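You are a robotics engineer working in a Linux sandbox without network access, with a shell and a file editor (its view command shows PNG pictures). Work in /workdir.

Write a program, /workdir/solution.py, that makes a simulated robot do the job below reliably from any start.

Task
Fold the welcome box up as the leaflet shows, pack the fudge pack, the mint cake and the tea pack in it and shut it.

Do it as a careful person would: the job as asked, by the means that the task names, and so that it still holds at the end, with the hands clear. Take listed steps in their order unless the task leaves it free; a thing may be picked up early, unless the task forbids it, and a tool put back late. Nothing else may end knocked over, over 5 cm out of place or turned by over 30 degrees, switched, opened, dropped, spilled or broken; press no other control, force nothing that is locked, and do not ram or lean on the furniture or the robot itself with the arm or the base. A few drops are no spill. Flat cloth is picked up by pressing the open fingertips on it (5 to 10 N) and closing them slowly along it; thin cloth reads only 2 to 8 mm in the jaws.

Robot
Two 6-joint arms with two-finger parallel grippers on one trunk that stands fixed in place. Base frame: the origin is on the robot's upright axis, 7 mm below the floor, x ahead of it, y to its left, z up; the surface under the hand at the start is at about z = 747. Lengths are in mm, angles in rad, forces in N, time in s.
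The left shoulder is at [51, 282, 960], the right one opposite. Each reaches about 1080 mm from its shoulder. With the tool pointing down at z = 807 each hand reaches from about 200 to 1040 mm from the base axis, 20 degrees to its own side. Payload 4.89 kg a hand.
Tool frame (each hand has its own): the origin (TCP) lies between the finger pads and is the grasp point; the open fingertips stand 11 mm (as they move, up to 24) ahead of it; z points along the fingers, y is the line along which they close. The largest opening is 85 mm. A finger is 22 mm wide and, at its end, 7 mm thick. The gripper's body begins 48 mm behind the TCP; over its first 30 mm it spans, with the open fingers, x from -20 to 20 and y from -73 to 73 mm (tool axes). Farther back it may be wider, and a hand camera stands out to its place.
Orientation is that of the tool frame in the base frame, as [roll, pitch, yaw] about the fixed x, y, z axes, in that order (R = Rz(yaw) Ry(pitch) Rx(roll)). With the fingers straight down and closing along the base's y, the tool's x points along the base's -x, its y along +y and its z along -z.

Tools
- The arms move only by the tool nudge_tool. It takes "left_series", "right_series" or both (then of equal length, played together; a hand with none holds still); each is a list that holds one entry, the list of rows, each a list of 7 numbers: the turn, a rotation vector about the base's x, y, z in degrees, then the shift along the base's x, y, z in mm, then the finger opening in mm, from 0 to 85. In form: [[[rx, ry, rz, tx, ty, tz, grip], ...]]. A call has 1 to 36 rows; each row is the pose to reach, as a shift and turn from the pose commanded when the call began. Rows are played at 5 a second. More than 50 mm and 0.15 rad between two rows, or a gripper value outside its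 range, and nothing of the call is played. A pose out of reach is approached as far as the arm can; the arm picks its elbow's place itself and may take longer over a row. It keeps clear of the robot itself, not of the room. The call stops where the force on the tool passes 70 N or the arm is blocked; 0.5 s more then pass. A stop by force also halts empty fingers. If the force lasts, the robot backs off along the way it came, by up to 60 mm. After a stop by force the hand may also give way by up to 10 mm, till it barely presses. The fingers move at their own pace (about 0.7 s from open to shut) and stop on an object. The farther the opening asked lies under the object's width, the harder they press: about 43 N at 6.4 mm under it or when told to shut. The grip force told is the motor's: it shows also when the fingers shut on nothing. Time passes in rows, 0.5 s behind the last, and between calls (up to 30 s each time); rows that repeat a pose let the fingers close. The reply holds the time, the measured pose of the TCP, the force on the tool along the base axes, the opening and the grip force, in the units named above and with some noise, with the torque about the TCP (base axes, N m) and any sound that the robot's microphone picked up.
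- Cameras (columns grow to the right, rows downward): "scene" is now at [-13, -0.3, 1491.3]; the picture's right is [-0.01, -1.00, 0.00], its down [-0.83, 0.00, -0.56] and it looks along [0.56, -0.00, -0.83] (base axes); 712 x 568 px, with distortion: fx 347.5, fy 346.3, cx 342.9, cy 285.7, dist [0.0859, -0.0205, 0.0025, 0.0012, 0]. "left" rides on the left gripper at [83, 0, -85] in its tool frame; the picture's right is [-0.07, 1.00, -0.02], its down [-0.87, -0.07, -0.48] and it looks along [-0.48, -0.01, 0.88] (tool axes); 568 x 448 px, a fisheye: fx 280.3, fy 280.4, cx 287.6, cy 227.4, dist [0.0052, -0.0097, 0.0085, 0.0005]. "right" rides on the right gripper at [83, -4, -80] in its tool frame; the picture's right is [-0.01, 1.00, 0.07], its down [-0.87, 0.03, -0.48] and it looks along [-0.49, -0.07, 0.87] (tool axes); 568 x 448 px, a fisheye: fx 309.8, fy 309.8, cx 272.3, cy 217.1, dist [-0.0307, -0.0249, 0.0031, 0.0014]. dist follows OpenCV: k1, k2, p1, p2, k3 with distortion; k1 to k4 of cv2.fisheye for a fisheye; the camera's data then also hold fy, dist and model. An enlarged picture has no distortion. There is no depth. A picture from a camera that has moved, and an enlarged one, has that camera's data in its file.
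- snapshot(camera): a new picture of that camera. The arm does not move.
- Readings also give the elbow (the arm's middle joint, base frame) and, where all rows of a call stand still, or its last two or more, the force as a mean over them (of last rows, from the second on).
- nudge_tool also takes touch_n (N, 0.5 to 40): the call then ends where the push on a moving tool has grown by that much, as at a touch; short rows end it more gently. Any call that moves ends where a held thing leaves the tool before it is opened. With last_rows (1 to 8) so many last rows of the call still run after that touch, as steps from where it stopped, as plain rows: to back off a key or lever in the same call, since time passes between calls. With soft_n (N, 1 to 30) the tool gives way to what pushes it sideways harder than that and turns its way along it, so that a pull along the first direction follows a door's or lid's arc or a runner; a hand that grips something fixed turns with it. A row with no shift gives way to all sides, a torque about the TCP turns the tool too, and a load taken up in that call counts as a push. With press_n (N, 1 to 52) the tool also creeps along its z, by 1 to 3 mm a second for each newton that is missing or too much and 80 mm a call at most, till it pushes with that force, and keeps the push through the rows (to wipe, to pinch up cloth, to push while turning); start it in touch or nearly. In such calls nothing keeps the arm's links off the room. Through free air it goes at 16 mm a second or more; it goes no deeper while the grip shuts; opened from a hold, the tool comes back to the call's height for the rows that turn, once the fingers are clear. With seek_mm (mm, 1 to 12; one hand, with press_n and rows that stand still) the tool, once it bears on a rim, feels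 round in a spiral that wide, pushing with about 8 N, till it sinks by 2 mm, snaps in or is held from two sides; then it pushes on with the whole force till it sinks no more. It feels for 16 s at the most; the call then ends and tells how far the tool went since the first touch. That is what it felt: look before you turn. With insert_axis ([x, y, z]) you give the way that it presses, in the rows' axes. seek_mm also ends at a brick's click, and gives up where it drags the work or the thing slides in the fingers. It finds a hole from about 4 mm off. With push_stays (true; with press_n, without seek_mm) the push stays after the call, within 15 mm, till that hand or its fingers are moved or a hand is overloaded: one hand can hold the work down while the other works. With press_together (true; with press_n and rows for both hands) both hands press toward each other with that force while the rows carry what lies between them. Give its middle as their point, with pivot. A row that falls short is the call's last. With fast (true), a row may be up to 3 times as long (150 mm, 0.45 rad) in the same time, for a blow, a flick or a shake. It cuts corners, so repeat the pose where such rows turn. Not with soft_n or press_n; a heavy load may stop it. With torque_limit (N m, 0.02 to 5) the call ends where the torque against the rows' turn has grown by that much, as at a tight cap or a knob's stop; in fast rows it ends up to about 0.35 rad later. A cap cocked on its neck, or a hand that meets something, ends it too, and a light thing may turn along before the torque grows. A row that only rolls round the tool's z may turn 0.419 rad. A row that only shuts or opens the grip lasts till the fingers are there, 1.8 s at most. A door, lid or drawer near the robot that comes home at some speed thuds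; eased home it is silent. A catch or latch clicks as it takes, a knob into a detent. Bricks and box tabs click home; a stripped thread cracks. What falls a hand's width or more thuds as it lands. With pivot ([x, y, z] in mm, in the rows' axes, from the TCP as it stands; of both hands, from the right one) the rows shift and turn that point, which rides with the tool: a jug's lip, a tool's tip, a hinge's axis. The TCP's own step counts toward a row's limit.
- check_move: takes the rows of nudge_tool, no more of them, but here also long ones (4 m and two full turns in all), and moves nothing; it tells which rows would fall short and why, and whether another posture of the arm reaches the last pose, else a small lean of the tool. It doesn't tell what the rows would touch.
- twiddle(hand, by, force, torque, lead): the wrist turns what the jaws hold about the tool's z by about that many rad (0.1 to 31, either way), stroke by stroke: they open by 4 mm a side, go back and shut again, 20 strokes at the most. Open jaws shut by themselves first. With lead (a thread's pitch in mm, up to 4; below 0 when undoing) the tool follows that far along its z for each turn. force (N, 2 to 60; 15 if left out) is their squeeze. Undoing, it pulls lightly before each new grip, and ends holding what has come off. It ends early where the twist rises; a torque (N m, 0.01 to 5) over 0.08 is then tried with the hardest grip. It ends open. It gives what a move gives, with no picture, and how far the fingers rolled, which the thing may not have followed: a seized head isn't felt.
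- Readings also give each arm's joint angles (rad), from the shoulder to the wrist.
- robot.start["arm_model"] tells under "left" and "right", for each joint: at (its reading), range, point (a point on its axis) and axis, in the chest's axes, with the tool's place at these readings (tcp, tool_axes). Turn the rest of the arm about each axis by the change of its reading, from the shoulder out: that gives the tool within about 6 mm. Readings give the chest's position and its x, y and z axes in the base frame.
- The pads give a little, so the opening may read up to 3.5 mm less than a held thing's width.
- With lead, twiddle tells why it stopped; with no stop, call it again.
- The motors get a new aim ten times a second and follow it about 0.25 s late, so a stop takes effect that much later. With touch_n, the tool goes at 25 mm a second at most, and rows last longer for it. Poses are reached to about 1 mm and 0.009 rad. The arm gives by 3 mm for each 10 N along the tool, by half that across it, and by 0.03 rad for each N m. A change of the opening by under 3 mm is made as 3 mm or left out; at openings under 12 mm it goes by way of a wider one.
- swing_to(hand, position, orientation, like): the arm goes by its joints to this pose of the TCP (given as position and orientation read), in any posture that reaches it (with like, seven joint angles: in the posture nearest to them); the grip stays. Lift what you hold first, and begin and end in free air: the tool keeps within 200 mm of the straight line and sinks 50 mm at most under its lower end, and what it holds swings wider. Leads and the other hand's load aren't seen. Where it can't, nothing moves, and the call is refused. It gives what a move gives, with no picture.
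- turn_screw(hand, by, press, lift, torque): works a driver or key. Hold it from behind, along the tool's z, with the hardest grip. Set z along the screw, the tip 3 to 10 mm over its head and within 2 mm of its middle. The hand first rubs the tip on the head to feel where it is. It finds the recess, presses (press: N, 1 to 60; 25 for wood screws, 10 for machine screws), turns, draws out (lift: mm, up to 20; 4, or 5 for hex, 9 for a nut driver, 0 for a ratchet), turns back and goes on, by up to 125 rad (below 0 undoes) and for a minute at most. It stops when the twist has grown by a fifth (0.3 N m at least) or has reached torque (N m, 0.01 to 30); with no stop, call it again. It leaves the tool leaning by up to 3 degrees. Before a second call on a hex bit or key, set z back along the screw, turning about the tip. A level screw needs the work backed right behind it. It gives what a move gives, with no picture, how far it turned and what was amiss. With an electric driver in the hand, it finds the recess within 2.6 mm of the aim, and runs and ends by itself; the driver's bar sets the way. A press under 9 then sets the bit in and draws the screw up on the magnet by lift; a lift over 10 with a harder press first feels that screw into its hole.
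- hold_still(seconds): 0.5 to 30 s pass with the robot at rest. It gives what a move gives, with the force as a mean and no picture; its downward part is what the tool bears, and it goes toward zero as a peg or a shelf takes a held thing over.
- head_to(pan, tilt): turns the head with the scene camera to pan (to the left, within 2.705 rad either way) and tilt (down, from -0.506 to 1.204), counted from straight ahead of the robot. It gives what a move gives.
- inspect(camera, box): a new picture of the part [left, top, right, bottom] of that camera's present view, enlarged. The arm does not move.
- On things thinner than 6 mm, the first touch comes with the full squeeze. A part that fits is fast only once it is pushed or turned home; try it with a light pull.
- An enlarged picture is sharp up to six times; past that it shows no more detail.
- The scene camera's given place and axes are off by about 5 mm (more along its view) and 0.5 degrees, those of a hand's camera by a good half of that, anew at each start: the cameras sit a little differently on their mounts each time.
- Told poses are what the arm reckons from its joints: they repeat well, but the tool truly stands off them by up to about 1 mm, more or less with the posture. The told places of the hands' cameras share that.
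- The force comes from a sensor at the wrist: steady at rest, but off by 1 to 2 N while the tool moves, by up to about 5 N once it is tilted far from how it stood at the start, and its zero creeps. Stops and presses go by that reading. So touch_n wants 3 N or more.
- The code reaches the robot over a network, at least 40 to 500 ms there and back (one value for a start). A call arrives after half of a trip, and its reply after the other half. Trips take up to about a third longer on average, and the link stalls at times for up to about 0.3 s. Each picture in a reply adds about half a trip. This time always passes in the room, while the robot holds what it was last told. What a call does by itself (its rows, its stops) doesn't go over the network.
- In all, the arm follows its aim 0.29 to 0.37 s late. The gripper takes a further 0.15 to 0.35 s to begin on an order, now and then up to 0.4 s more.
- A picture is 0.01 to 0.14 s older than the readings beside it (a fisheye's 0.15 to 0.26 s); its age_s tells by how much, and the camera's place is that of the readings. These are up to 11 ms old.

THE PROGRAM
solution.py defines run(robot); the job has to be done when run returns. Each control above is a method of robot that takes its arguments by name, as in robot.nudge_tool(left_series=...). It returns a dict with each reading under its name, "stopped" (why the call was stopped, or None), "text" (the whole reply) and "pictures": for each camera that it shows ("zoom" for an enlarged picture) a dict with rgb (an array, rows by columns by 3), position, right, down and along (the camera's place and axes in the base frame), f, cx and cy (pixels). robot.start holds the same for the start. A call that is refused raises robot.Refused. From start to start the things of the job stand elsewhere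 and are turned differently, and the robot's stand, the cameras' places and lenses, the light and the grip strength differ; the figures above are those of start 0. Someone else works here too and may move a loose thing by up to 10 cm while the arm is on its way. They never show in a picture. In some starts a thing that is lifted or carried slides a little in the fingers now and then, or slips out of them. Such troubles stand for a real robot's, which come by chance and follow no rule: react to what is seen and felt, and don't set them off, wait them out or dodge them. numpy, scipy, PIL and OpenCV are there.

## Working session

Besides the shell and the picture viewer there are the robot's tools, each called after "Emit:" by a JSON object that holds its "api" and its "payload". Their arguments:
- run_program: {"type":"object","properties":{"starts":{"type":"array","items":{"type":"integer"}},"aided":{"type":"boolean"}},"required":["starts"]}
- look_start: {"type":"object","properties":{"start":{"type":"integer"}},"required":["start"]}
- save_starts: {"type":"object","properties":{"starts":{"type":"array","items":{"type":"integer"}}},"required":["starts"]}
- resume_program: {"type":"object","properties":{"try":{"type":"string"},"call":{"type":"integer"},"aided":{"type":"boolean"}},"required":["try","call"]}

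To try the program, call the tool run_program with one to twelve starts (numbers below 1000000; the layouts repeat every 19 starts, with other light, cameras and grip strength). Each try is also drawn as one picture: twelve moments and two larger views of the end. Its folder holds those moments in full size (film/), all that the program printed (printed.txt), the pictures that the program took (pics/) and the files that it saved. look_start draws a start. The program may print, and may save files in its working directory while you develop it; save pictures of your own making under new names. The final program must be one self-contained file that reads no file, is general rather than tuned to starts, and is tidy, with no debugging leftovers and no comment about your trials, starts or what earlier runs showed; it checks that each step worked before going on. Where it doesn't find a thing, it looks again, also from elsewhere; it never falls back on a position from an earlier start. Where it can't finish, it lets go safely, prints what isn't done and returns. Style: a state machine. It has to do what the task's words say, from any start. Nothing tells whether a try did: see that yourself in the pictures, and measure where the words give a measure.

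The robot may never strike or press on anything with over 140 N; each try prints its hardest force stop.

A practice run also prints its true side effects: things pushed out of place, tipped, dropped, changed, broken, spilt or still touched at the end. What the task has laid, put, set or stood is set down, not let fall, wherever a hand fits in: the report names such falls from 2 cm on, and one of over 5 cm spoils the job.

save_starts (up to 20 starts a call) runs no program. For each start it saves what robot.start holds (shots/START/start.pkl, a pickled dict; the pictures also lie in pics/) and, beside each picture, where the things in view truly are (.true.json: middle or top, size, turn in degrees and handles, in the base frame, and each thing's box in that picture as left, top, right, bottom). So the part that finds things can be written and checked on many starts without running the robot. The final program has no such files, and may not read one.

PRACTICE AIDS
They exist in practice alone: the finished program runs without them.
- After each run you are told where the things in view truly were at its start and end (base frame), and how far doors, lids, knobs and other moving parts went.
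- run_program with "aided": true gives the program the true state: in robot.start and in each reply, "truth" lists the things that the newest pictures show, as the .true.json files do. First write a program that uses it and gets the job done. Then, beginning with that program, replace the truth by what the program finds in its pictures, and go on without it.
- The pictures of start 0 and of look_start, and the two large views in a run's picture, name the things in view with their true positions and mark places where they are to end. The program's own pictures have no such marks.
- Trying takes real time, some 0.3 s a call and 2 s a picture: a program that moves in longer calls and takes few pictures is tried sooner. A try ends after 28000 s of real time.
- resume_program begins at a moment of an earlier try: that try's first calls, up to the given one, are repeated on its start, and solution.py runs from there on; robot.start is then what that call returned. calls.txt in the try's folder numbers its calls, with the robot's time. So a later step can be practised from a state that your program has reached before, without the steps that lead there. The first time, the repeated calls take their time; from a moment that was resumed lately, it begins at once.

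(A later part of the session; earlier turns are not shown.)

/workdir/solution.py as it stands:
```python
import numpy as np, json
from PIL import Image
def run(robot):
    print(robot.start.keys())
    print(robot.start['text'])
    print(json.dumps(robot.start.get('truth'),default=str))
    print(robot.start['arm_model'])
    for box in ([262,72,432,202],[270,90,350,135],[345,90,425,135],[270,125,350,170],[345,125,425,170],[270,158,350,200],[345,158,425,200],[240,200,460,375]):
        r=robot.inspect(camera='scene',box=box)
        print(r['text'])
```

View /tmp/a.png

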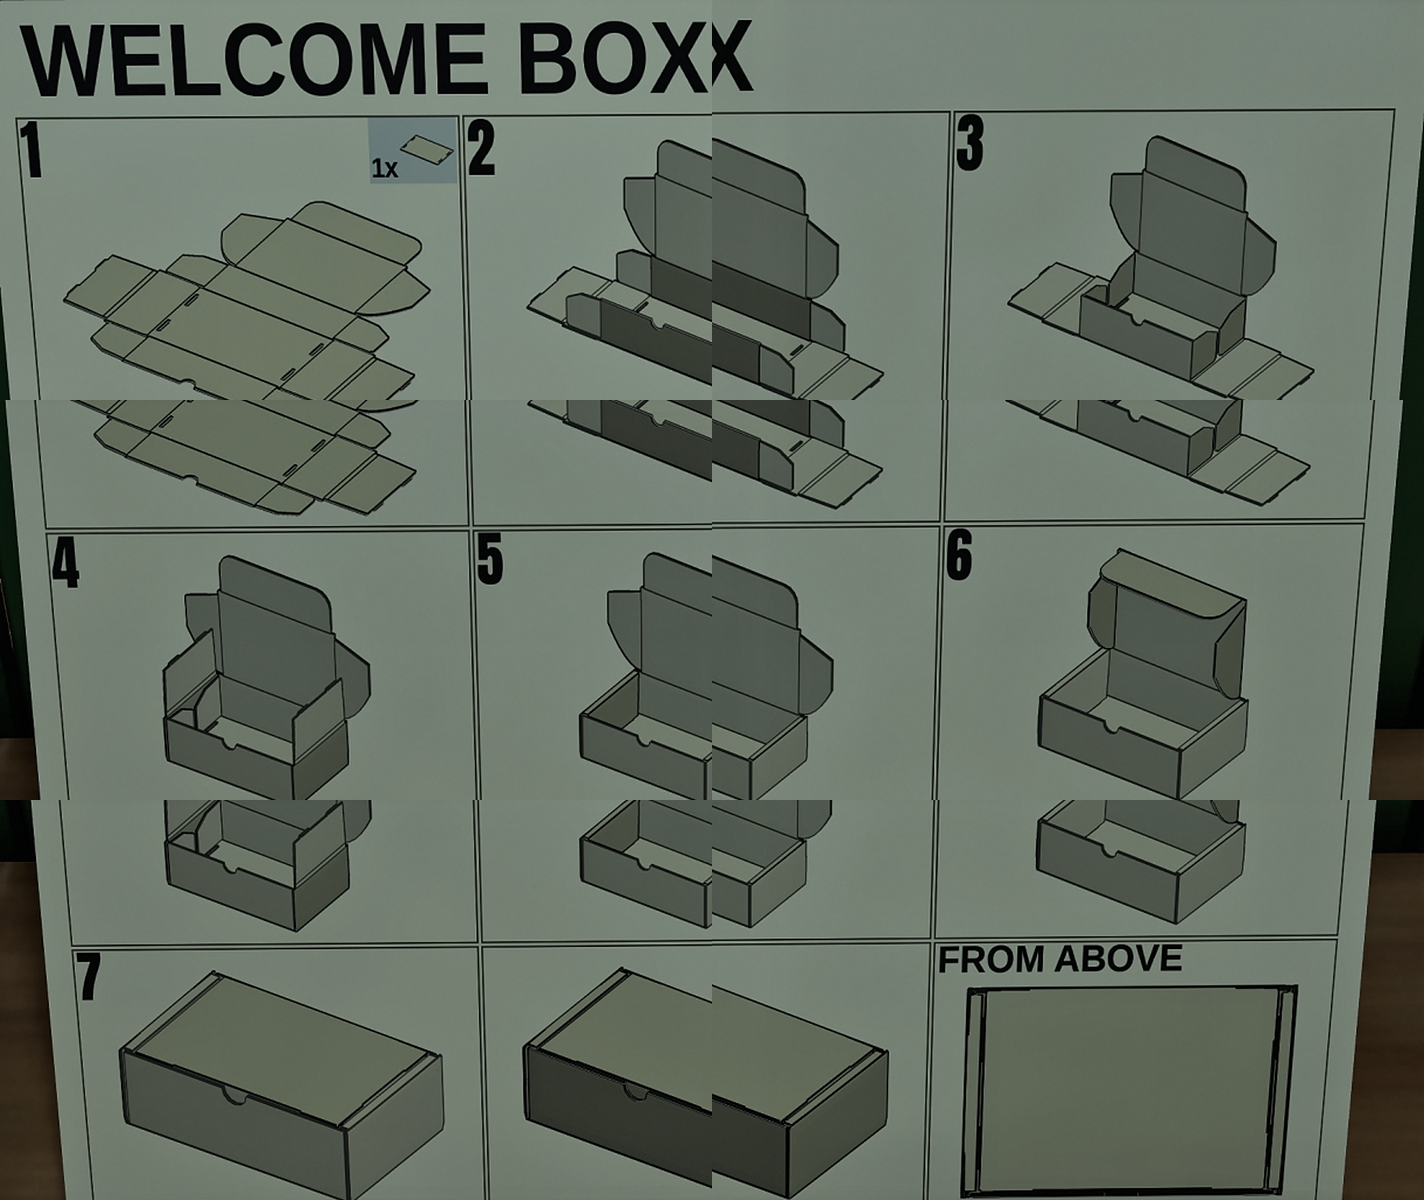

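View /tmp/b.png

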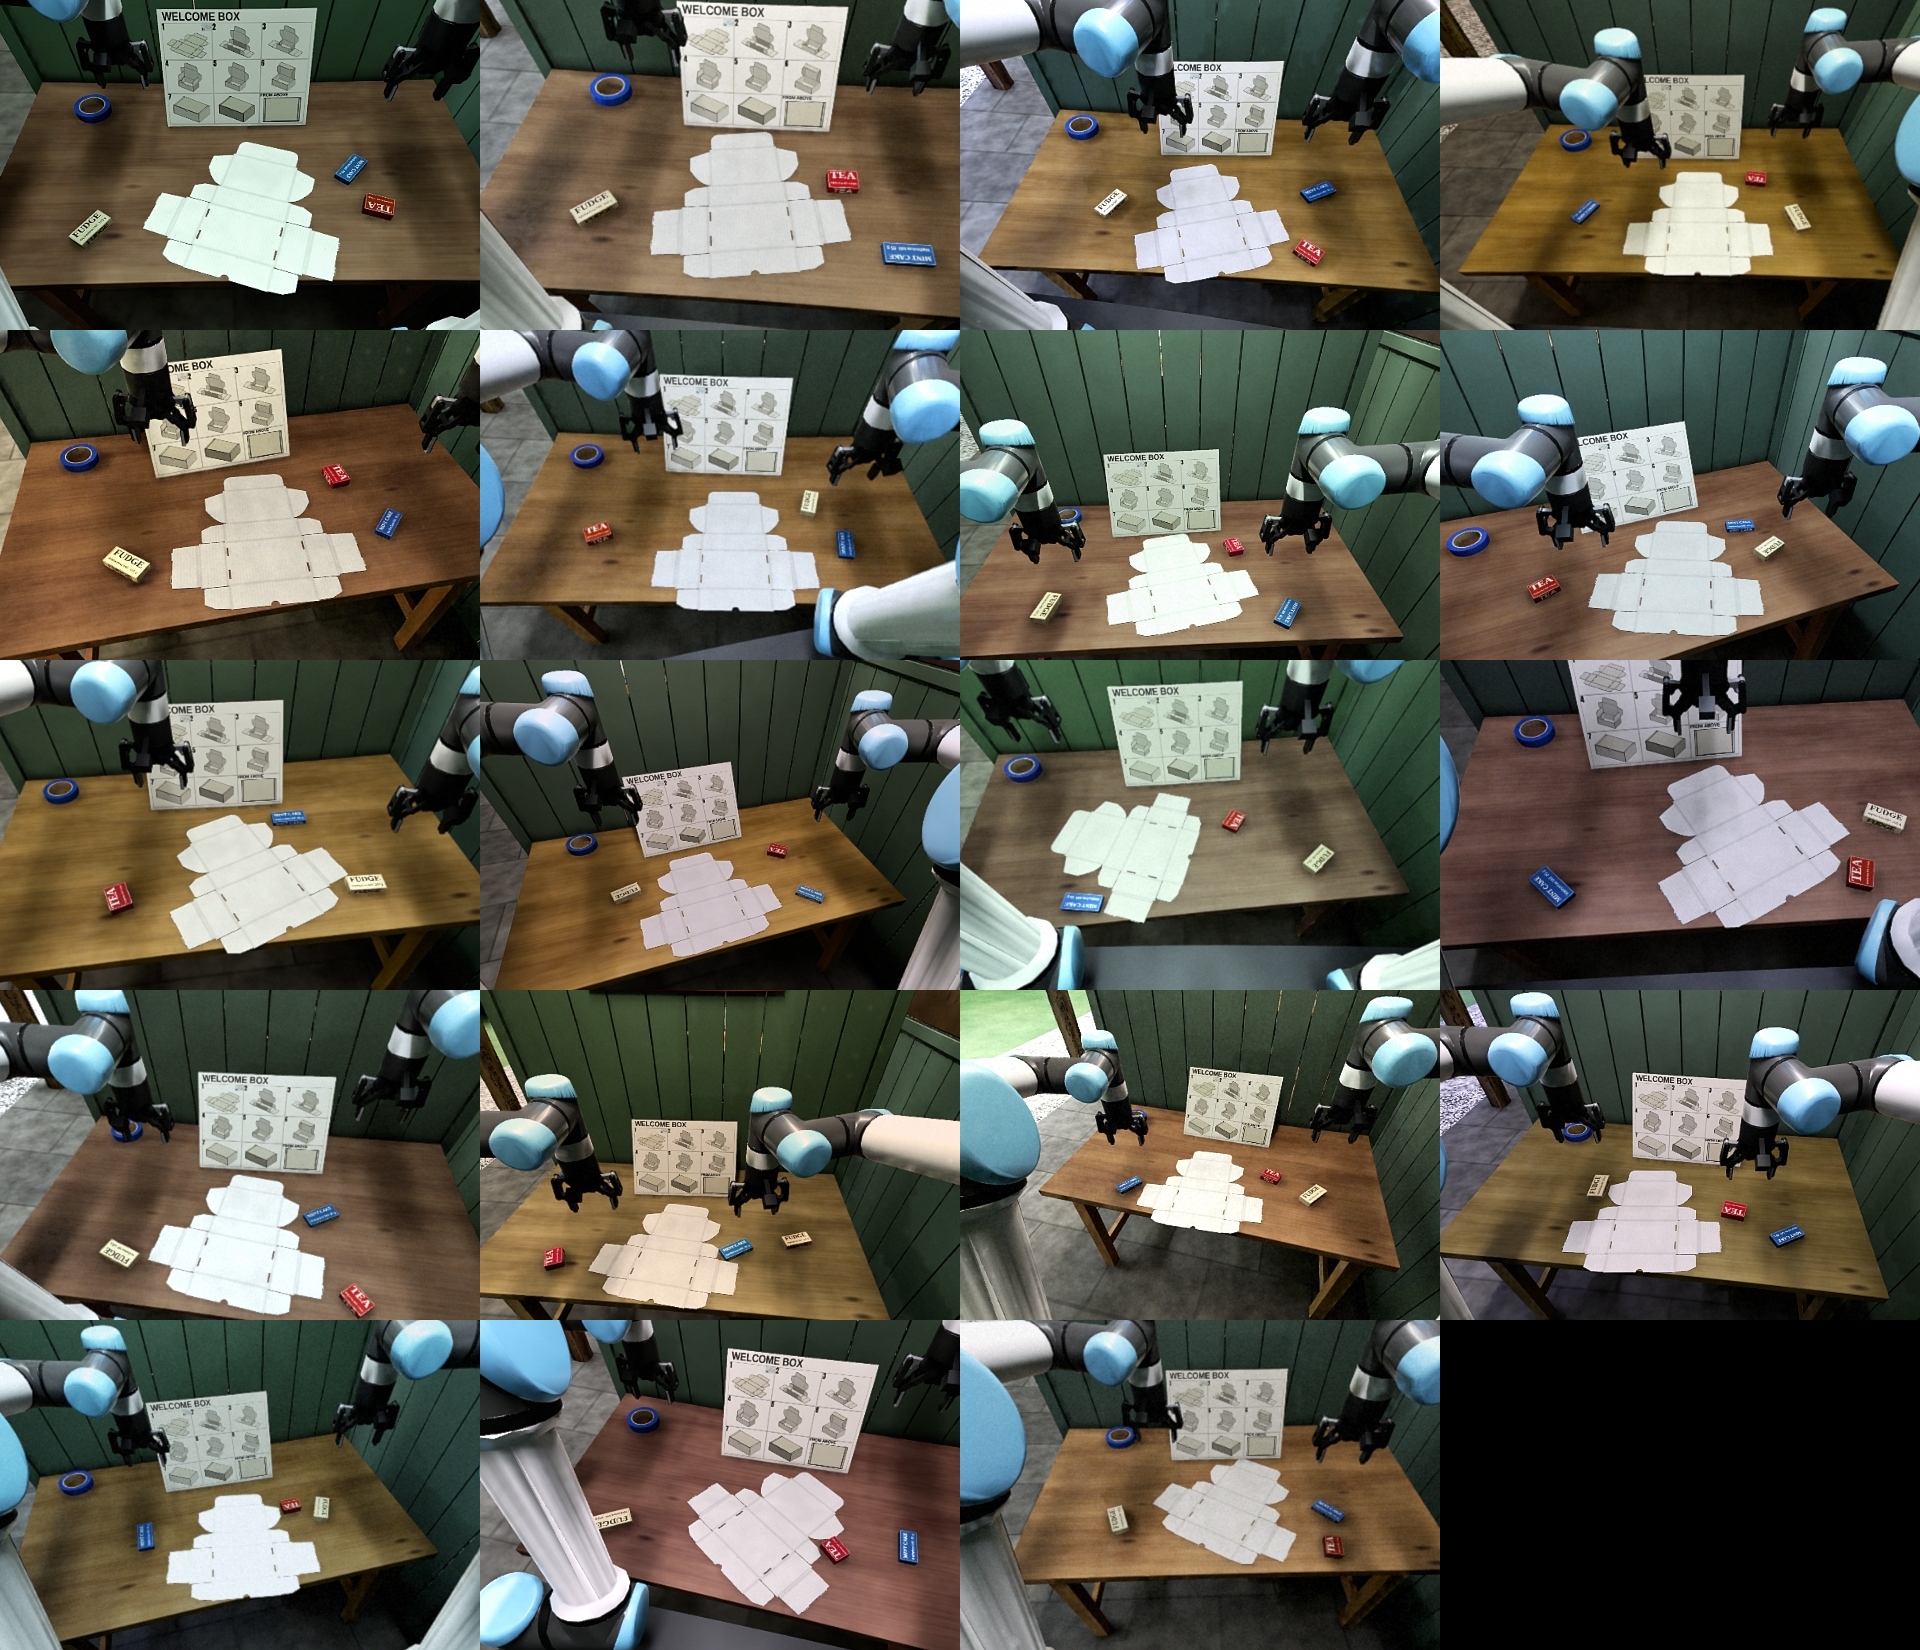

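```bash
cd /workdir; python3 -c "
import importlib
for m in ['mujoco','matplotlib','numba','skimage','torch','trimesh','scipy','cv2']:
    try: print(m, importlib.import_module(m).__version__)
    except Exception as e: print(m,'no')
"; which gcc g++ cc
python3 - <<'E'
import json,pickle,numpy as np,collections
D=collections.defaultdict(lambda: collections.defaultdict(list))
for s in range(19):
    T={}
    for c in ('scene','left','right'):
        for o in json.load(open(f'/workdir/shots/{s}/pics/000_{c}.true.json'))['things']: T[o['name']]=o
    b=T['welcome box']; a=np.radians(b['yaw']); R=np.array([[np.cos(a),-np.sin(a),0],[np.sin(a),np.cos(a),0],[0,0,1]])
    for n,o in T.items():
        if 'pivot' in o:
            for k in('centre','pivot'): D[n][k].append(R.T@(np.array(o[k])-b['centre']))
            D[n]['axis'].append(R.T@np.array(o['axis']))
            D[n]['so'].append(o['shut_open']+[o['now']])
            if 'handles' in o: D[n]['h'].append(R.T@(np.array(o['handles'][0])-b['centre']))
    d=pickle.load(open(f'/workdir/shots/{s}/start.pkl','rb'))
    print(s,[ (n,T[n]['centre'],T[n]['yaw']) for n in T if 'leaf' in n or 'tape' in n], [n for n in T if 'welcome' not in n][5:],d['left_position'],d['right_position'],d['pictures']['scene']['f'],d['pictures']['scene']['rgb'].shape)
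for n in sorted(D):
    print(n,len(D[n]['pivot']),{k:np.mean(v,0).round(1).tolist() for k,v in D[n].items()})
E
```

```text
mujoco 3.10.0
matplotlib no
numba no
skimage no
torch no
trimesh no
scipy 1.16.1
cv2 4.12.0
0 [('masking tape', [874.0, 433.0, 759.0], -77.0), ('box leaflet', [906.0, -10.0, 880.0], -89.0)] [] [675.9, 245.9, 996.4] [574.3, -350.3, 1044.5] 347.5 (568, 712, 3)
1 [('box leaflet', [837.0, 58.0, 873.0], -88.0)] [] [605.2, 256.0, 1046.8] [629.0, -235.7, 989.9] 353.5 (568, 712, 3)
2 [] [] [530.1, 181.7, 1041.3] [521.6, -204.4, 1066.8] 271.9 (568, 712, 3)
3 [] [] [527.0, 190.2, 999.2] [708.7, -217.6, 978.6] 269.2 (568, 712, 3)
4 [] [] [590.7, 207.0, 1036.3] [554.6, -339.3, 1068.2] 371.6 (568, 712, 3)
5 [] [] [647.2, 19.6, 989.1] [440.0, -430.4, 991.4] 294.0 (568, 712, 3)
6 [] [] [577.7, 266.6, 1006.7] [546.3, -275.2, 1021.8] 321.6 (568, 712, 3)
7 [] [] [536.5, 161.4, 1006.9] [556.9, -331.5, 1042.9] 335.2 (568, 712, 3)
8 [] [] [634.2, 201.0, 1030.5] [570.7, -340.2, 990.4] 365.2 (568, 712, 3)
9 [] [] [626.4, 262.8, 1077.4] [693.8, -340.0, 1030.6] 277.8 (568, 712, 3)
10 [] [] [603.8, 400.3, 1043.2] [529.0, -186.5, 1070.9] 281.6 (568, 712, 3)
11 [('box leaflet', [859.0, 69.0, 863.0], -86.0)] [] [559.8, -29.5, 1016.1] [509.0, -544.0, 1034.8] 369.4 (568, 712, 3)
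12 [] [] [531.0, 317.8, 1021.8] [624.6, -223.6, 1062.1] 305.9 (568, 712, 3)
13 [] [] [571.9, 216.0, 1044.7] [528.5, -186.2, 1022.6] 286.5 (568, 712, 3)
14 [] [] [700.5, 305.7, 994.2] [634.2, -296.3, 1072.1] 269.1 (568, 712, 3)
15 [] [] [666.2, 285.4, 1031.8] [542.9, -139.3, 1017.0] 307.5 (568, 712, 3)
16 [('box leaflet', [979.0, 89.0, 868.0], -81.0)] [] [692.2, 255.9, 990.9] [650.7, -311.1, 1060.2] 288.6 (568, 712, 3)
17 [('masking tape', [826.0, 560.0, 750.0], -28.0), ('box leaflet', [827.0, 41.0, 870.0], -89.0)] [] [661.8, 402.3, 978.0] [653.5, -234.9, 1059.4] 308.7 (568, 712, 3)
18 [] [] [661.7, 203.2, 1011.8] [553.0, -241.6, 1054.4] 298.3 (568, 712, 3)
welcome box back wall 13 {'centre': [-0.1, 95.6, 0.0], 'pivot': [-0.1, 64.1, 0.0], 'axis': [1.0, 0.0, 0.0], 'so': [90.0, 0.0, 0.0]}
welcome box front wall 6 {'centre': [0.3, -95.3, 0.2], 'pivot': [0.3, -64.0, 0.0], 'axis': [-1.0, -0.0, 0.0], 'so': [90.0, 0.0, 0.0]}
welcome box left back ear 19 {'centre': [-128.7, 94.1, 0.1], 'pivot': [-100.1, 96.2, 0.1], 'axis': [-0.0, 1.0, 0.0], 'so': [90.0, 0.0, 0.0], 'h': [-152.0, 90.0, 0.1]}
welcome box left front ear 9 {'centre': [-128.2, -94.2, 0.1], 'pivot': [-99.5, -96.1, 0.1], 'axis': [-0.0, 1.0, 0.0], 'so': [90.0, 0.0, 0.0], 'h': [-151.7, -90.2, 0.1]}
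welcome box left inner wall 16 {'centre': [-204.1, -0.1, 0.0], 'pivot': [-173.1, -0.3, 0.0], 'axis': [-0.0, 1.0, 0.0], 'so': [90.0, 0.0, 0.0], 'h': [-227.3, -0.1, 0.0]}
welcome box left lid wing 15 {'centre': [-115.9, 190.7, 0.0], 'pivot': [-92.2, 187.8, 0.0], 'axis': [-0.0, 1.0, 0.0], 'so': [90.0, 0.0, 0.0], 'h': [-138.4, 204.1, 0.0]}
welcome box left outer wall 16 {'centre': [-134.9, -0.1, 0.0], 'pivot': [-103.1, -0.0, 0.1], 'axis': [-0.0, 1.0, 0.0], 'so': [90.0, 0.0, 0.0]}
welcome box left wall top 17 {'centre': [-169.8, -0.2, 0.0], 'pivot': [-166.2, -0.1, 0.0], 'axis': [-0.0, 1.0, 0.0], 'so': [90.0, 0.0, 0.0]}
welcome box lid 14 {'centre': [-0.3, 189.4, 0.0], 'pivot': [-0.2, 127.2, 0.0], 'axis': [1.0, 0.0, 0.0], 'so': [90.0, 0.0, 0.0]}
welcome box right back ear 13 {'centre': [128.4, 94.5, 0.0], 'pivot': [99.8, 96.4, 0.0], 'axis': [0.0, -1.0, 0.0], 'so': [90.0, 0.0, 0.0], 'h': [151.8, 90.5, 0.0]}
welcome box right front ear 6 {'centre': [129.0, -93.9, 0.0], 'pivot': [100.2, -96.1, 0.0], 'axis': [0.0, -1.0, 0.0], 'so': [90.0, 0.0, 0.0], 'h': [152.3, -90.0, 0.0]}
welcome box right inner wall 15 {'centre': [204.3, 0.3, 0.1], 'pivot': [173.2, 0.3, 0.1], 'axis': [0.0, -1.0, 0.0], 'so': [90.0, 0.0, 0.0], 'h': [227.5, 0.4, 0.1]}
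welcome box right lid wing 8 {'centre': [115.0, 191.3, 0.0], 'pivot': [91.7, 188.0, 0.0], 'axis': [0.0, -1.0, 0.0], 'so': [90.0, 0.0, 0.0], 'h': [137.7, 204.8, 0.0]}
welcome box right outer wall 12 {'centre': [135.1, 0.4, 0.1], 'pivot': [103.4, 0.3, 0.0], 'axis': [0.0, -1.0, 0.0], 'so': [90.0, 0.0, 0.0]}
welcome box right wall top 14 {'centre': [169.8, 0.4, 0.1], 'pivot': [166.4, 0.2, 0.1], 'axis': [0.0, -1.0, 0.0], 'so': [90.0, 0.0, 0.0]}
welcome box tuck flap 9 {'centre': [-0.6, 279.8, 0.0], 'pivot': [-0.7, 251.7, 0.0], 'axis': [1.0, 0.0, 0.0], 'so': [90.0, 0.0, 0.0], 'h': [-0.9, 299.7, 0.0]}which: no gcc in (/usr/local/sbin:/usr/local/bin:/usr/sbin:/usr/bin:/sbin:/bin)
which: no g++ in (/usr/local/sbin:/usr/local/bin:/usr/sbin:/usr/bin:/sbin:/bin)
which: no cc in (/usr/local/sbin:/usr/local/bin:/usr/sbin:/usr/bin:/sbin:/bin)
```

```bash
mkdir -p /workdir/dev; cd /workdir; cat runs/002_start0/pics/008_zoom.json; cat > dev/rect0.py <<'E'
import json,numpy as np,cv2
from PIL import Image
cam=json.load(open('runs/002_start0/pics/008_zoom.json')); im=np.array(Image.open('runs/002_start0/pics/008_zoom.png').convert('RGB'))
# homography from crease crossings
px=np.array([[201,375],[466,449],[507,301],[261,237],[337,78],[543,124],[121,351],[557,475],[182,219],[589,322]],float)
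uv=np.array([[-103,-64],[103,-64],[103,64],[-103,64],[-92,251.7],[92,251.7],[-166.3,-64],[166.3,-64],[-166.3,64],[166.3,64]])
def back(p,z=750):
    d=np.array(cam['along'])+(p[0]-cam['cx'])/cam['f']*np.array(cam['right'])+(p[1]-cam['cy'])/cam['f']*np.array(cam['down'])
    return np.array(cam['position'])+d*(z-cam['position'][2])/d[2]
P=np.array([back(p) for p in px])[:,:2]
c=P[:4].mean(0); e=(P[1]+P[2]-P[0]-P[3]+P[7]+P[9]-P[6]-P[8]); a=np.arctan2(e[1],e[0]); print(c,np.degrees(a))
S=2.5
U,V=np.meshgrid(np.arange(-260,260,1/S),np.arange(330,-150,-1/S))
X=c[0]+U*np.cos(a)-V*np.sin(a);Y=c[1]+U*np.sin(a)+V*np.cos(a)
Q=np.stack([X,Y,0*X+750],-1)-cam['position']
z=Q@cam['along']
o=cv2.remap(im,(Q@cam['right']/z*cam['f']+cam['cx']).astype('f'),(Q@cam['down']/z*cam['f']+cam['cy']).astype('f'),cv2.INTER_CUBIC)
m=(o[...,1]>115).astype('uint8')
cs,_=cv2.findContours(m,cv2.RETR_LIST,cv2.CHAIN_APPROX_NONE)
for k in cs:
    if cv2.contourArea(k)>200:
        q=cv2.approxPolyDP(k,2.5,True)[:,0]
        print([(round(float(x/S-260),1),round(float(330-y/S),1)) for x,y in q])
for u in range(-250,251,50):
    cv2.line(o,(int((u+260)*S),0),(int((u+260)*S),2000),(255,0,0),1);cv2.putText(o,str(u),(int((u+260)*S),15),0,.5,(255,255,0))
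for v in range(-100,301,50):
    cv2.line(o,(0,int((330-v)*S)),(2000,int((330-v)*S)),(255,0,0),1);cv2.putText(o,str(v),(0,int((330-v)*S)),0,.5,(255,255,0))
Image.fromarray(o).save('/tmp/a.png')
E
python3 dev/rect0.py
```

```text
{"position": [-13.0, -0.3, 1491.4], "right": [-0.0052, -1.0, 0.0], "down": [-0.8293, 0.0043, -0.5588], "along": [0.5588, -0.0029, -0.8293], "f": 1134.1, "cx": 333.6, "cy": 280.1, "age_s": 0.025}[434.25816595 -20.6674542 ] -107.74586422672569
[(94.8, -20.4), (99.6, -21.6), (98.8, -48.0), (94.4, -47.6)]
[(-97.6, -20.0), (-95.6, -21.2), (-95.2, -47.2), (-100.0, -48.0), (-100.8, -21.6)]
[(94.8, 48.0), (99.2, 47.2), (98.8, 20.0), (94.0, 20.8)]
[(-100.4, 48.0), (-95.6, 47.2), (-96.4, 20.4), (-101.2, 21.2)]
[(234.0, 274.8), (228.4, 272.8), (224.0, 262.4), (226.4, 261.2), (225.2, 262.8), (227.2, 266.4), (230.0, 264.8), (228.4, 262.8), (229.6, 261.2), (230.8, 264.4), (233.6, 263.6), (232.8, 260.4), (230.8, 260.0), (232.4, 258.4), (235.2, 265.2), (227.2, 269.2), (234.0, 272.4)]
[(-76.8, 311.6), (-84.4, 306.4), (-89.2, 298.4), (-90.8, 287.2), (-90.0, 256.4), (-95.2, 255.2), (-95.6, 248.4), (-149.2, 229.2), (-148.4, 183.6), (-139.2, 167.6), (-122.8, 146.4), (-112.4, 137.6), (-103.2, 133.2), (-95.2, 132.0), (-94.4, 129.6), (-101.6, 128.8), (-103.2, 126.0), (-137.6, 124.4), (-162.8, 109.6), (-162.4, 73.2), (-159.2, 69.2), (-102.4, 68.4), (-102.0, 65.2), (-106.0, 64.4), (-111.2, 66.4), (-168.8, 66.4), (-170.0, 61.6), (-237.2, 59.2), (-237.2, 48.0), (-240.4, 44.8), (-240.4, 24.0), (-236.8, 21.2), (-236.8, -21.2), (-240.0, -23.6), (-240.0, -43.6), (-236.4, -46.8), (-236.4, -58.4), (-168.8, -62.0), (-168.4, -66.0), (-102.0, -65.2), (-102.0, -68.4), (-157.2, -68.0), (-161.2, -72.0), (-161.2, -110.0), (-134.8, -124.0), (-102.0, -126.0), (-100.4, -128.4), (-11.2, -128.0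), (-9.2, -122.0), (-5.2, -118.0), (-2.0, -117.2), (6.0, -118.8), (9.6, -122.4), (11.2, -128.0), (101.2, -128.0), (101.6, -126.0), (135.6, -123.6), (160.4, -109.6), (160.4, -72.4), (156.0, -68.0), (101.2, -68.4), (100.8, -65.6), (167.2, -66.8), (168.0, -62.0), (234.4, -58.8), (234.4, -47.2), (237.6, -44.4), (237.6, -23.6), (234.4, -21.2), (234.4, 21.2), (237.6, 24.0), (237.6, 44.0), (234.0, 47.2), (234.4, 58.0), (167.6, 61.2), (166.0, 66.0), (109.2, 66.0), (103.6, 64.0), (100.0, 65.2), (100.4, 68.0), (156.4, 68.4), (159.6, 72.0), (159.6, 110.0), (135.2, 123.6), (101.6, 125.6), (98.8, 128.4), (92.8, 128.4), (91.6, 130.0), (92.4, 131.6), (103.2, 134.0), (116.0, 142.4), (128.4, 156.0), (145.6, 185.6), (145.2, 228.4), (91.6, 248.0), (91.6, 253.6), (86.0, 256.0), (86.0, 290.8), (84.4, 298.4), (79.2, 306.4), (71.6, 311.2), (64.4, 312.8), (-68.0, 313.2)]
[(223.2, 330.0), (196.4, 265.6)]
```

View /tmp/a.png

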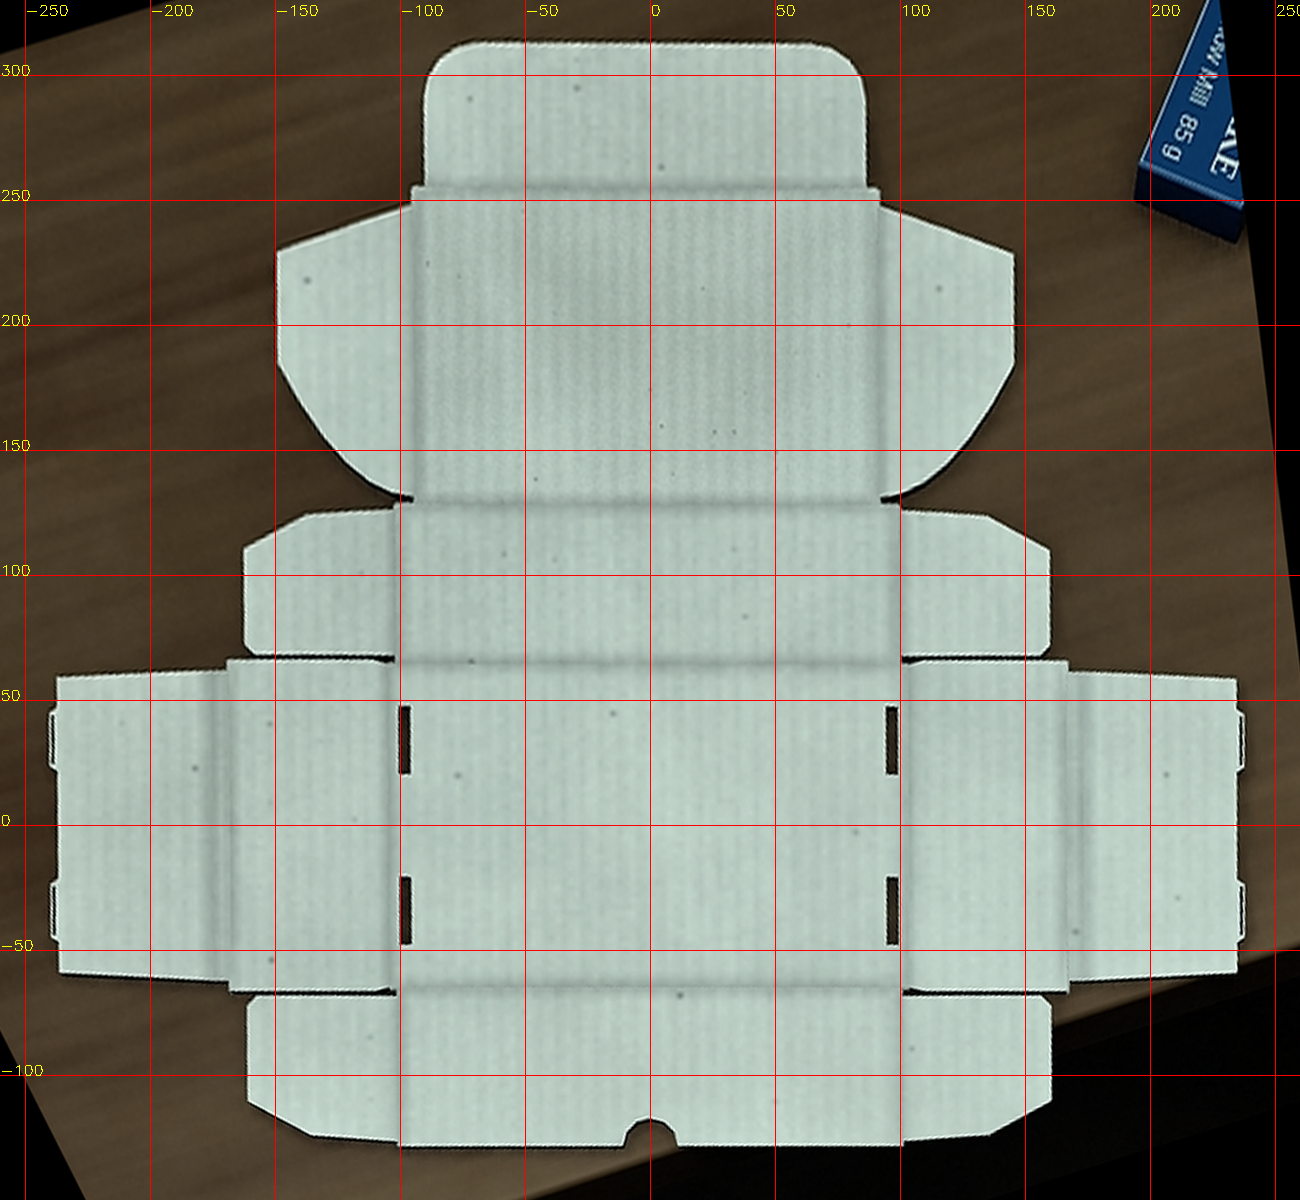

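```bash
cd /workdir
cat > dev/lib0.py <<'E'
import numpy as np, json, time
from scipy.spatial.transform import Rotation as Rot, Slerp
from PIL import Image
np.set_printoptions(precision=1,suppress=True,linewidth=200)
A=lambda *a: np.array(a,float)
def unit(v): v=np.asarray(v,float); return v/np.linalg.norm(v)
def rot(ax,deg): return Rot.from_rotvec(unit(ax)*np.radians(deg)).as_matrix()
def frame(z,x):
    z=unit(z); x=unit(np.asarray(x,float)-z*np.dot(x,z)); return np.column_stack([x,np.cross(z,x),z])
SH={'welcome box ':'','left ':'L','right ':'R',' wall':'','front':'F','back':'B',' ear':'e','lid wing':'wing','wall top':'top','tuck ':''}
class Rig:
    def __init__(s,robot):
        s.r=robot; s.last=robot.start; s.T={}; s.cmd={}; s.n=0
        s.take(robot.start)
        for h in('left','right'): s.sync(h); s.cmd[h][2]=min(85,max(0,s.last[h+'_finger_gap']))
    def take(s,r):
        s.last=r; s.new=[]
        for o in r.get('truth') or []:
            s.T[o['name']]=o; s.new.append(o)
    def sync(s,h):
        g=s.cmd[h][2] if h in s.cmd else 85
        s.cmd[h]=[np.array(s.last[h+'_position'],float),Rot.from_euler('xyz',s.last[h+'_orientation']).as_matrix(),g]
    def setbox(s):
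        b=s.T['welcome box']; s.O=A(*b['centre'][:2],b['foot_top_z'][0]); s.B=rot([0,0,1],b['yaw'])
    def pose(s,p,z=(0,0,-1),x=(0,-1,0),g=0,tip=(0,0,24)):
        R=s.B@frame(z,x); return [s.O+s.B@np.array(p,float)-R@np.array(tip,float),R,g]
    def tip(s,h,tip=(0,0,24)):
        R=Rot.from_euler('xyz',s.last[h+'_orientation']).as_matrix()
        return s.B.T@(np.array(s.last[h+'_position'])+R@np.array(tip,float)-s.O)
    def angles(s):
        out=[]
        for o in s.new:
            n=o['name']
            if 'now' in o:
                n=n.replace('wall top','top')
                for a,b in SH.items(): n=n.replace(a,b)
                out.append(f"{n}={o['now']:g}")
            elif n=='welcome box': out.append(f"@{o['centre']},{o['yaw']},t{o['tilt']}")
        return ' '.join(sorted(out))
    def log(s,tag,hands=('left','right')):
        r=s.last
        print(f"[{s.n} {r['clock']:.0f}s] {tag}",*[f"{h[0]}:{s.tip(h)} F{s.B.T@np.array(r[h+'_force'])} g{r[h+'_finger_gap']}" for h in hands],r['stopped'] or '',r.get('sound',''),s.angles())
    def snap(s,cam='scene',tag=''):
        r=s.r.snapshot(camera=cam); s.n+=1; l=s.last; s.take(r); s.last=l; print(f'  [{s.n}] snap',tag,s.angles()); return r
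    def zoom(s,tag='',half=105,at=(0,50,40)):
        c=s.r.start['pictures']['scene'] if not hasattr(s,'sc') else s.sc
        q=s.O+s.B@A(*at)-c['position']; z=q@c['along']; x=q@c['right']/z*c['f']+c['cx']; y=q@c['down']/z*c['f']+c['cy']
        half=half*c['f']/330
        r=s.r.inspect(camera='scene',box=[int(x-half),int(y-half*.8),int(x+half),int(y+half*.8)]); s.n+=1; l=s.last; s.take(r); s.last=l; print(f'  [{s.n}] zoom',tag,s.angles()); return r
    def go(s,left=None,right=None,v=200,**kw):
        W={h:(w if isinstance(w[0],list) else [w]) for h,w in(('left',left),('right',right)) if w is not None}
        N=max(len(w) for w in W.values())
        cur={h:s.cmd[h] for h in W}; rows={h:[] for h in W}
        for i in range(N):
            tg={h:W[h][min(i,len(W[h])-1)] for h in W}
            rv={h:Rot.from_matrix(tg[h][1]@cur[h][1].T).as_rotvec() for h in W}
            n=int(max(max(np.ceil(np.linalg.norm(tg[h][0]-cur[h][0])/min(v/5,47)),np.ceil(np.linalg.norm(rv[h])/.14),1) for h in W))
            for h in W:
                for k in range(1,n+1):
                    rows[h].append([cur[h][0]+(tg[h][0]-cur[h][0])*k/n,Rot.from_rotvec(rv[h]*k/n).as_matrix()@cur[h][1],tg[h][2]])
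            cur=tg
        M=len(rows[list(W)[0]])
        for a in range(0,M,36):
            args={}
            for h in W:
                p,R,_=s.cmd[h]
                args[h+'_series']=[[[*map(float,Rot.from_matrix(r[1]@R.T).as_rotvec(degrees=True)),*map(float,r[0]-p),float(r[2])] for r in rows[h][a:a+36]]]
            s.take(s.r.nudge_tool(**args,**kw)); s.n+=1
            for h in W: s.cmd[h]=list(rows[h][a:a+36][-1])
            if s.last['stopped'] or 'press_n' in kw:
                for h in W: s.sync(h)
                if s.last['stopped']: break
        return s.last
E
cat > dev/e1.py <<'E'
def run(robot):
    g=Rig(robot); g.setbox(); P=g.pose
    t=time.time()
    zl=(0.5,0,-.866); 
    g.go(left=P((-30,0,60),zl,(-1,0,0)),right=P((260,0,60),(0,0,-1),(0,-1,0)))
    print(g.last['text']); print(g.last.keys(), g.last['pictures'].keys(),time.time()-t)
    g.log('over')
    g.go(left=P((-30,0,-10),zl,(-1,0,0)),touch_n=8); print(g.last['text']); g.log('hold')
    g.go(right=P((260,0,-10)),touch_n=3); g.log('table')
    w=g.tip('right')[2]
    g.go(right=P((260,0,w+2))); g.log('up')
    g.go(right=P((247,0,w+2))); g.log('near')
    g.go(right=P((230,0,w+2)),touch_n=3,v=5); g.log('edge')
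    u=g.tip('right')[0]
    g.zoom()
    for dz in (3,6,10,15,22):
        g.go(right=P((u-dz*dz/2/100,0,w+2+dz)),v=20); g.log('lift'); g.snap()
    g.zoom()
    print(time.time()-t)
E
cat dev/lib0.py dev/e1.py > solution.py
```

```text
(no output)
```

Emit:
{"api": "run_program", "payload": {"starts": [16], "aided": true}}

```text
start 16: the program ran to its end; ended at 20 s after 18 calls; force stops 0; side effects: none; picture: runs/003_start16/film.png
truly, at the start (base frame, mm): welcome box middle [513.0, -2.0, 736.0], turned -88.0 degrees; fudge pack middle [722.0, -291.0, 746.0], turned 165.0 degrees; welcome box inside top [517.0, -2.0, 738.0], turned -88.0 degrees; mint cake middle [629.0, 321.0, 743.0], turned 12.0 degrees; tea pack middle [743.0, -182.0, 747.0], turned 103.0 degrees; welcome box left lid wing middle [699.0, 120.0, 736.0], turned to 0.0 degrees (shut 90.0, open 0.0); welcome box left back ear middle [602.0, 129.0, 736.0], turned to 0.0 degrees (shut 90.0, open 0.0); welcome box left inner wall middle [506.0, 202.0, 736.0], turned to 0.0 degrees (shut 90.0, open 0.0); welcome box left wall top middle [507.0, 167.0, 736.0], turned to 0.0 degrees (shut 90.0, open 0.0); welcome box left outer wall middle [508.0, 132.0, 736.0], turned to 0.0 degrees (shut 90.0, open 0.0); welcome box lid middle [702.0, 4.0, 736.0], turned to -0.0 degrees (shut 90.0, open 0.0); welcome box right inner wall middle [520.0, -206.0, 736.0], turned to 0.0 degrees (shut 90.0, open 0.0); box leaflet middle [979.0, 89.0, 868.0], turned -81.0 degrees; welcome box tuck flap middle [792.0, 7.0, 736.0], turned to -0.0 degrees (shut 90.0, open 0.0); welcome box back wall middle [608.0, 1.0, 736.0], turned to -0.0 degrees (shut 90.0, open 0.0); welcome box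 right back ear middle [611.0, -128.0, 736.0], turned to 0.0 degrees (shut 90.0, open 0.0)
truly, at the end (base frame, mm): welcome box middle [513.0, -2.0, 736.0], turned -88.0 degrees; fudge pack middle [722.0, -291.0, 746.0], turned 165.0 degrees; welcome box inside top [517.0, -2.0, 738.0], turned -88.0 degrees; mint cake middle [629.0, 321.0, 743.0], turned 12.0 degrees; tea pack middle [743.0, -182.0, 747.0], turned 103.0 degrees; welcome box right inner wall middle [520.0, -206.0, 736.0], turned to -0.0 degrees (shut 90.0, open 0.0); welcome box right wall top middle [519.0, -172.0, 736.0], turned to -0.0 degrees (shut 90.0, open 0.0); welcome box left outer wall middle [508.0, 133.0, 736.0], turned to 0.0 degrees (shut 90.0, open 0.0); welcome box front wall middle [418.0, -5.0, 736.0], turned to 0.0 degrees (shut 90.0, open 0.0); welcome box back wall middle [609.0, 1.0, 736.0], turned to -0.0 degrees (shut 90.0, open 0.0); welcome box right outer wall middle [518.0, -137.0, 736.0], turned to 0.0 degrees (shut 90.0, open 0.0); welcome box left wall top middle [507.0, 168.0, 736.0], turned to -0.0 degrees (shut 90.0, open 0.0); welcome box left back ear middle [603.0, 130.0, 736.0], turned to 0.0 degrees (shut 90.0, open 0.0); welcome box left front ear middle [414.0, 123.0, 736.0], turned to 0.0 degrees (shut 90.0, open 0.0); welcome box right front ear middle [423.0, -134.0, 736.0], turned to 0.0 degrees (shut 90.0, open 0.0); welcome box right back ear middle [612.0, -127.0, 736.0], turned to 0.0 degrees (shut 90.0, open 0.0)
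truly, parts that move: welcome box left lid wing turns from 90 (shut) to 0 (open) degrees: 0 at the start, 0 to 0 on the way, 0 at the end; welcome box left back ear turns from 90 (shut) to 0 (open) degrees: 0 at the start, 0 to 0 on the way, 0 at the end; welcome box left inner wall turns from 90 (shut) to 0 (open) degrees: 0 at the start, 0 to 0 on the way, -0 at the end; welcome box left wall top turns from 90 (shut) to 0 (open) degrees: 0 at the start, 0 to 0 on the way, -0 at the end; welcome box left outer wall turns from 90 (shut) to 0 (open) degrees: 0 at the start, 0 to 0 on the way, 0 at the end; welcome box lid turns from 90 (shut) to 0 (open) degrees: -0 at the start, -0 to -0 on the way, -0 at the end; welcome box right inner wall turns from 90 (shut) to 0 (open) degrees: 0 at the start, 0 to 0 on the way, -0 at the end; welcome box tuck flap turns from 90 (shut) to 0 (open) degrees: -0 at the start, -0 to -0 on the way, -0 at the end
r l:[-30.    0.2   8.4] F[ 0.3 -1.1  1.8] g0.0 r:[247.3   0.2   2.5] F[0.3 0.1 0.1] g0.0   @[513.0, -2.0, 736.0],-88.0,t0 B=-0 F=0 LBe=0 LFe=0 Louter=0 Ltop=-0 RBe=0 RFe=0 Rinner=-0 Router=0 Rtop=-0
[6 14s] edge l:[-30.1   0.1   8.5] F[-0.4 -1.   1.3] g0.0 r:[239.2   0.2   2.9] F[ 0.4 -0.1  0.2] g0.0 stopped in row 10 (right hand): the force on the tool changed by as much as was asked; the commanded pose now lies on the row's line, as far along as the tool got  @[513.0, -2.0, 736.0],-88.0,t0 B=-0 F=0 LBe=0 LFe=0 Louter=0 Ltop=-0 RBe=0 RFe=0 Rinner=-0 Router=0 Rtop=-0
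  [7] zoom  @[513.0, -2.0, 736.0],-88.0,t0 B=-0 F=0 LBe=0 LFe=0 Louter=0 Ltop=-0 RBe=0 RFe=0 Rinner=-0 Router=0 Rtop=-0
[8 15s] lift l:[-30.1   0.2   8.5] F[-0.3 -1.2  1.1] g0.0 r:[239.4   0.2   4.8] F[0.5 0.3 0.1] g0.0   @[513.0, -2.0, 736.0],-88.0,t0 B=-0 F=0 LBe=0 LFe=0 Louter=0 Ltop=-0 RBe=0 RFe=0 Rinner=-0 Router=0 Rtop=-0
  [9] snap  @[513.0, -2.0, 736.0],-88.0,t0 B=-0 F=0 LBe=0 LFe=0 Louter=0 Ltop=-0 RBe=0 RFe=0 Rinner=-0 Router=0 Rtop=-0
[10 16s] lift l:[-30.1   0.2   8.5] F[-0.1 -1.1  1.2] g0.0 r:[239.3   0.3   8.1] F[ 0.4  0.2 -0.3] g0.0   @[513.0, -2.0, 736.0],-88.0,t0 B=-0 F=0 LBe=0 LFe=0 Louter=0 Ltop=-0 RBe=0 RFe=0 Rinner=-0 Router=0 Rtop=-0
  [11] snap  @[513.0, -2.0, 736.0],-88.0,t0 B=-0 F=0 LBe=0 LFe=0 Louter=0 Ltop=-0 RBe=0 RFe=0 Rinner=-0 Router=0 Rtop=-0
[12 17s] lift l:[-30.1   0.2   8.5] F[-0.2 -0.8  1. ] g0.0 r:[239.5   0.5  11.5] F[0.2 0.2 0.1] g0.0   @[513.0, -2.0, 736.0],-88.0,t0 B=-0 F=0 LBe=0 LFe=0 Louter=0 Ltop=-0 RBe=0 RFe=0 Rinner=-0 Router=0 Rtop=-0
  [13] snap  @[513.0, -2.0, 736.0],-88.0,t0 B=-0 F=0 LBe=0 LFe=0 Louter=0 Ltop=-0 RBe=0 RFe=0 Rinner=-0 Router=0 Rtop=-0
[14 18s] lift l:[-30.1   0.2   8.5] F[-0.3 -0.7  0.8] g0.0 r:[238.2   0.2  16.6] F[ 0.2 -0.1 -0.1] g0.0   @[513.0, -2.0, 736.0],-88.0,t0 B=-0 F=0 LBe=0 LFe=0 Louter=0 Ltop=-0 RBe=0 RFe=0 Rinner=-0 Router=0 Rtop=-0
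  [15] snap  @[513.0, -2.0, 736.0],-88.0,t0 B=-0 F=0 LBe=0 LFe=0 Louter=0 Ltop=-0 RBe=0 RFe=0 Rinner=-0 Router=0 Rtop=-0
[16 19s] lift l:[-30.1   0.2   8.5] F[-0.2 -1.   0.9] g0.0 r:[237.2   0.2  23.4] F[ 0.1  0.1 -0.2] g0.0   @[513.0, -2.0, 736.0],-88.0,t0 B=-0 F=0 LBe=0 LFe=0 Louter=0 Ltop=-0 RBe=0 RFe=0 Rinner=-0 Router=0 Rtop=-0
  [17] snap  @[513.0, -2.0, 736.0],-88.0,t0 B=-0 F=0 LBe=0 LFe=0 Louter=0 Ltop=-0 RBe=0 RFe=0 Rinner=-0 Router=0 Rtop=-0
  [18] zoom  @[513.0, -2.0, 736.0],-88.0,t0 B=-0 F=0 LBe=0 LFe=0 Louter=0 Ltop=-0 RBe=0 RFe=0 Rinner=-0 Router=0 Rtop=-0
31.22533082962036
```

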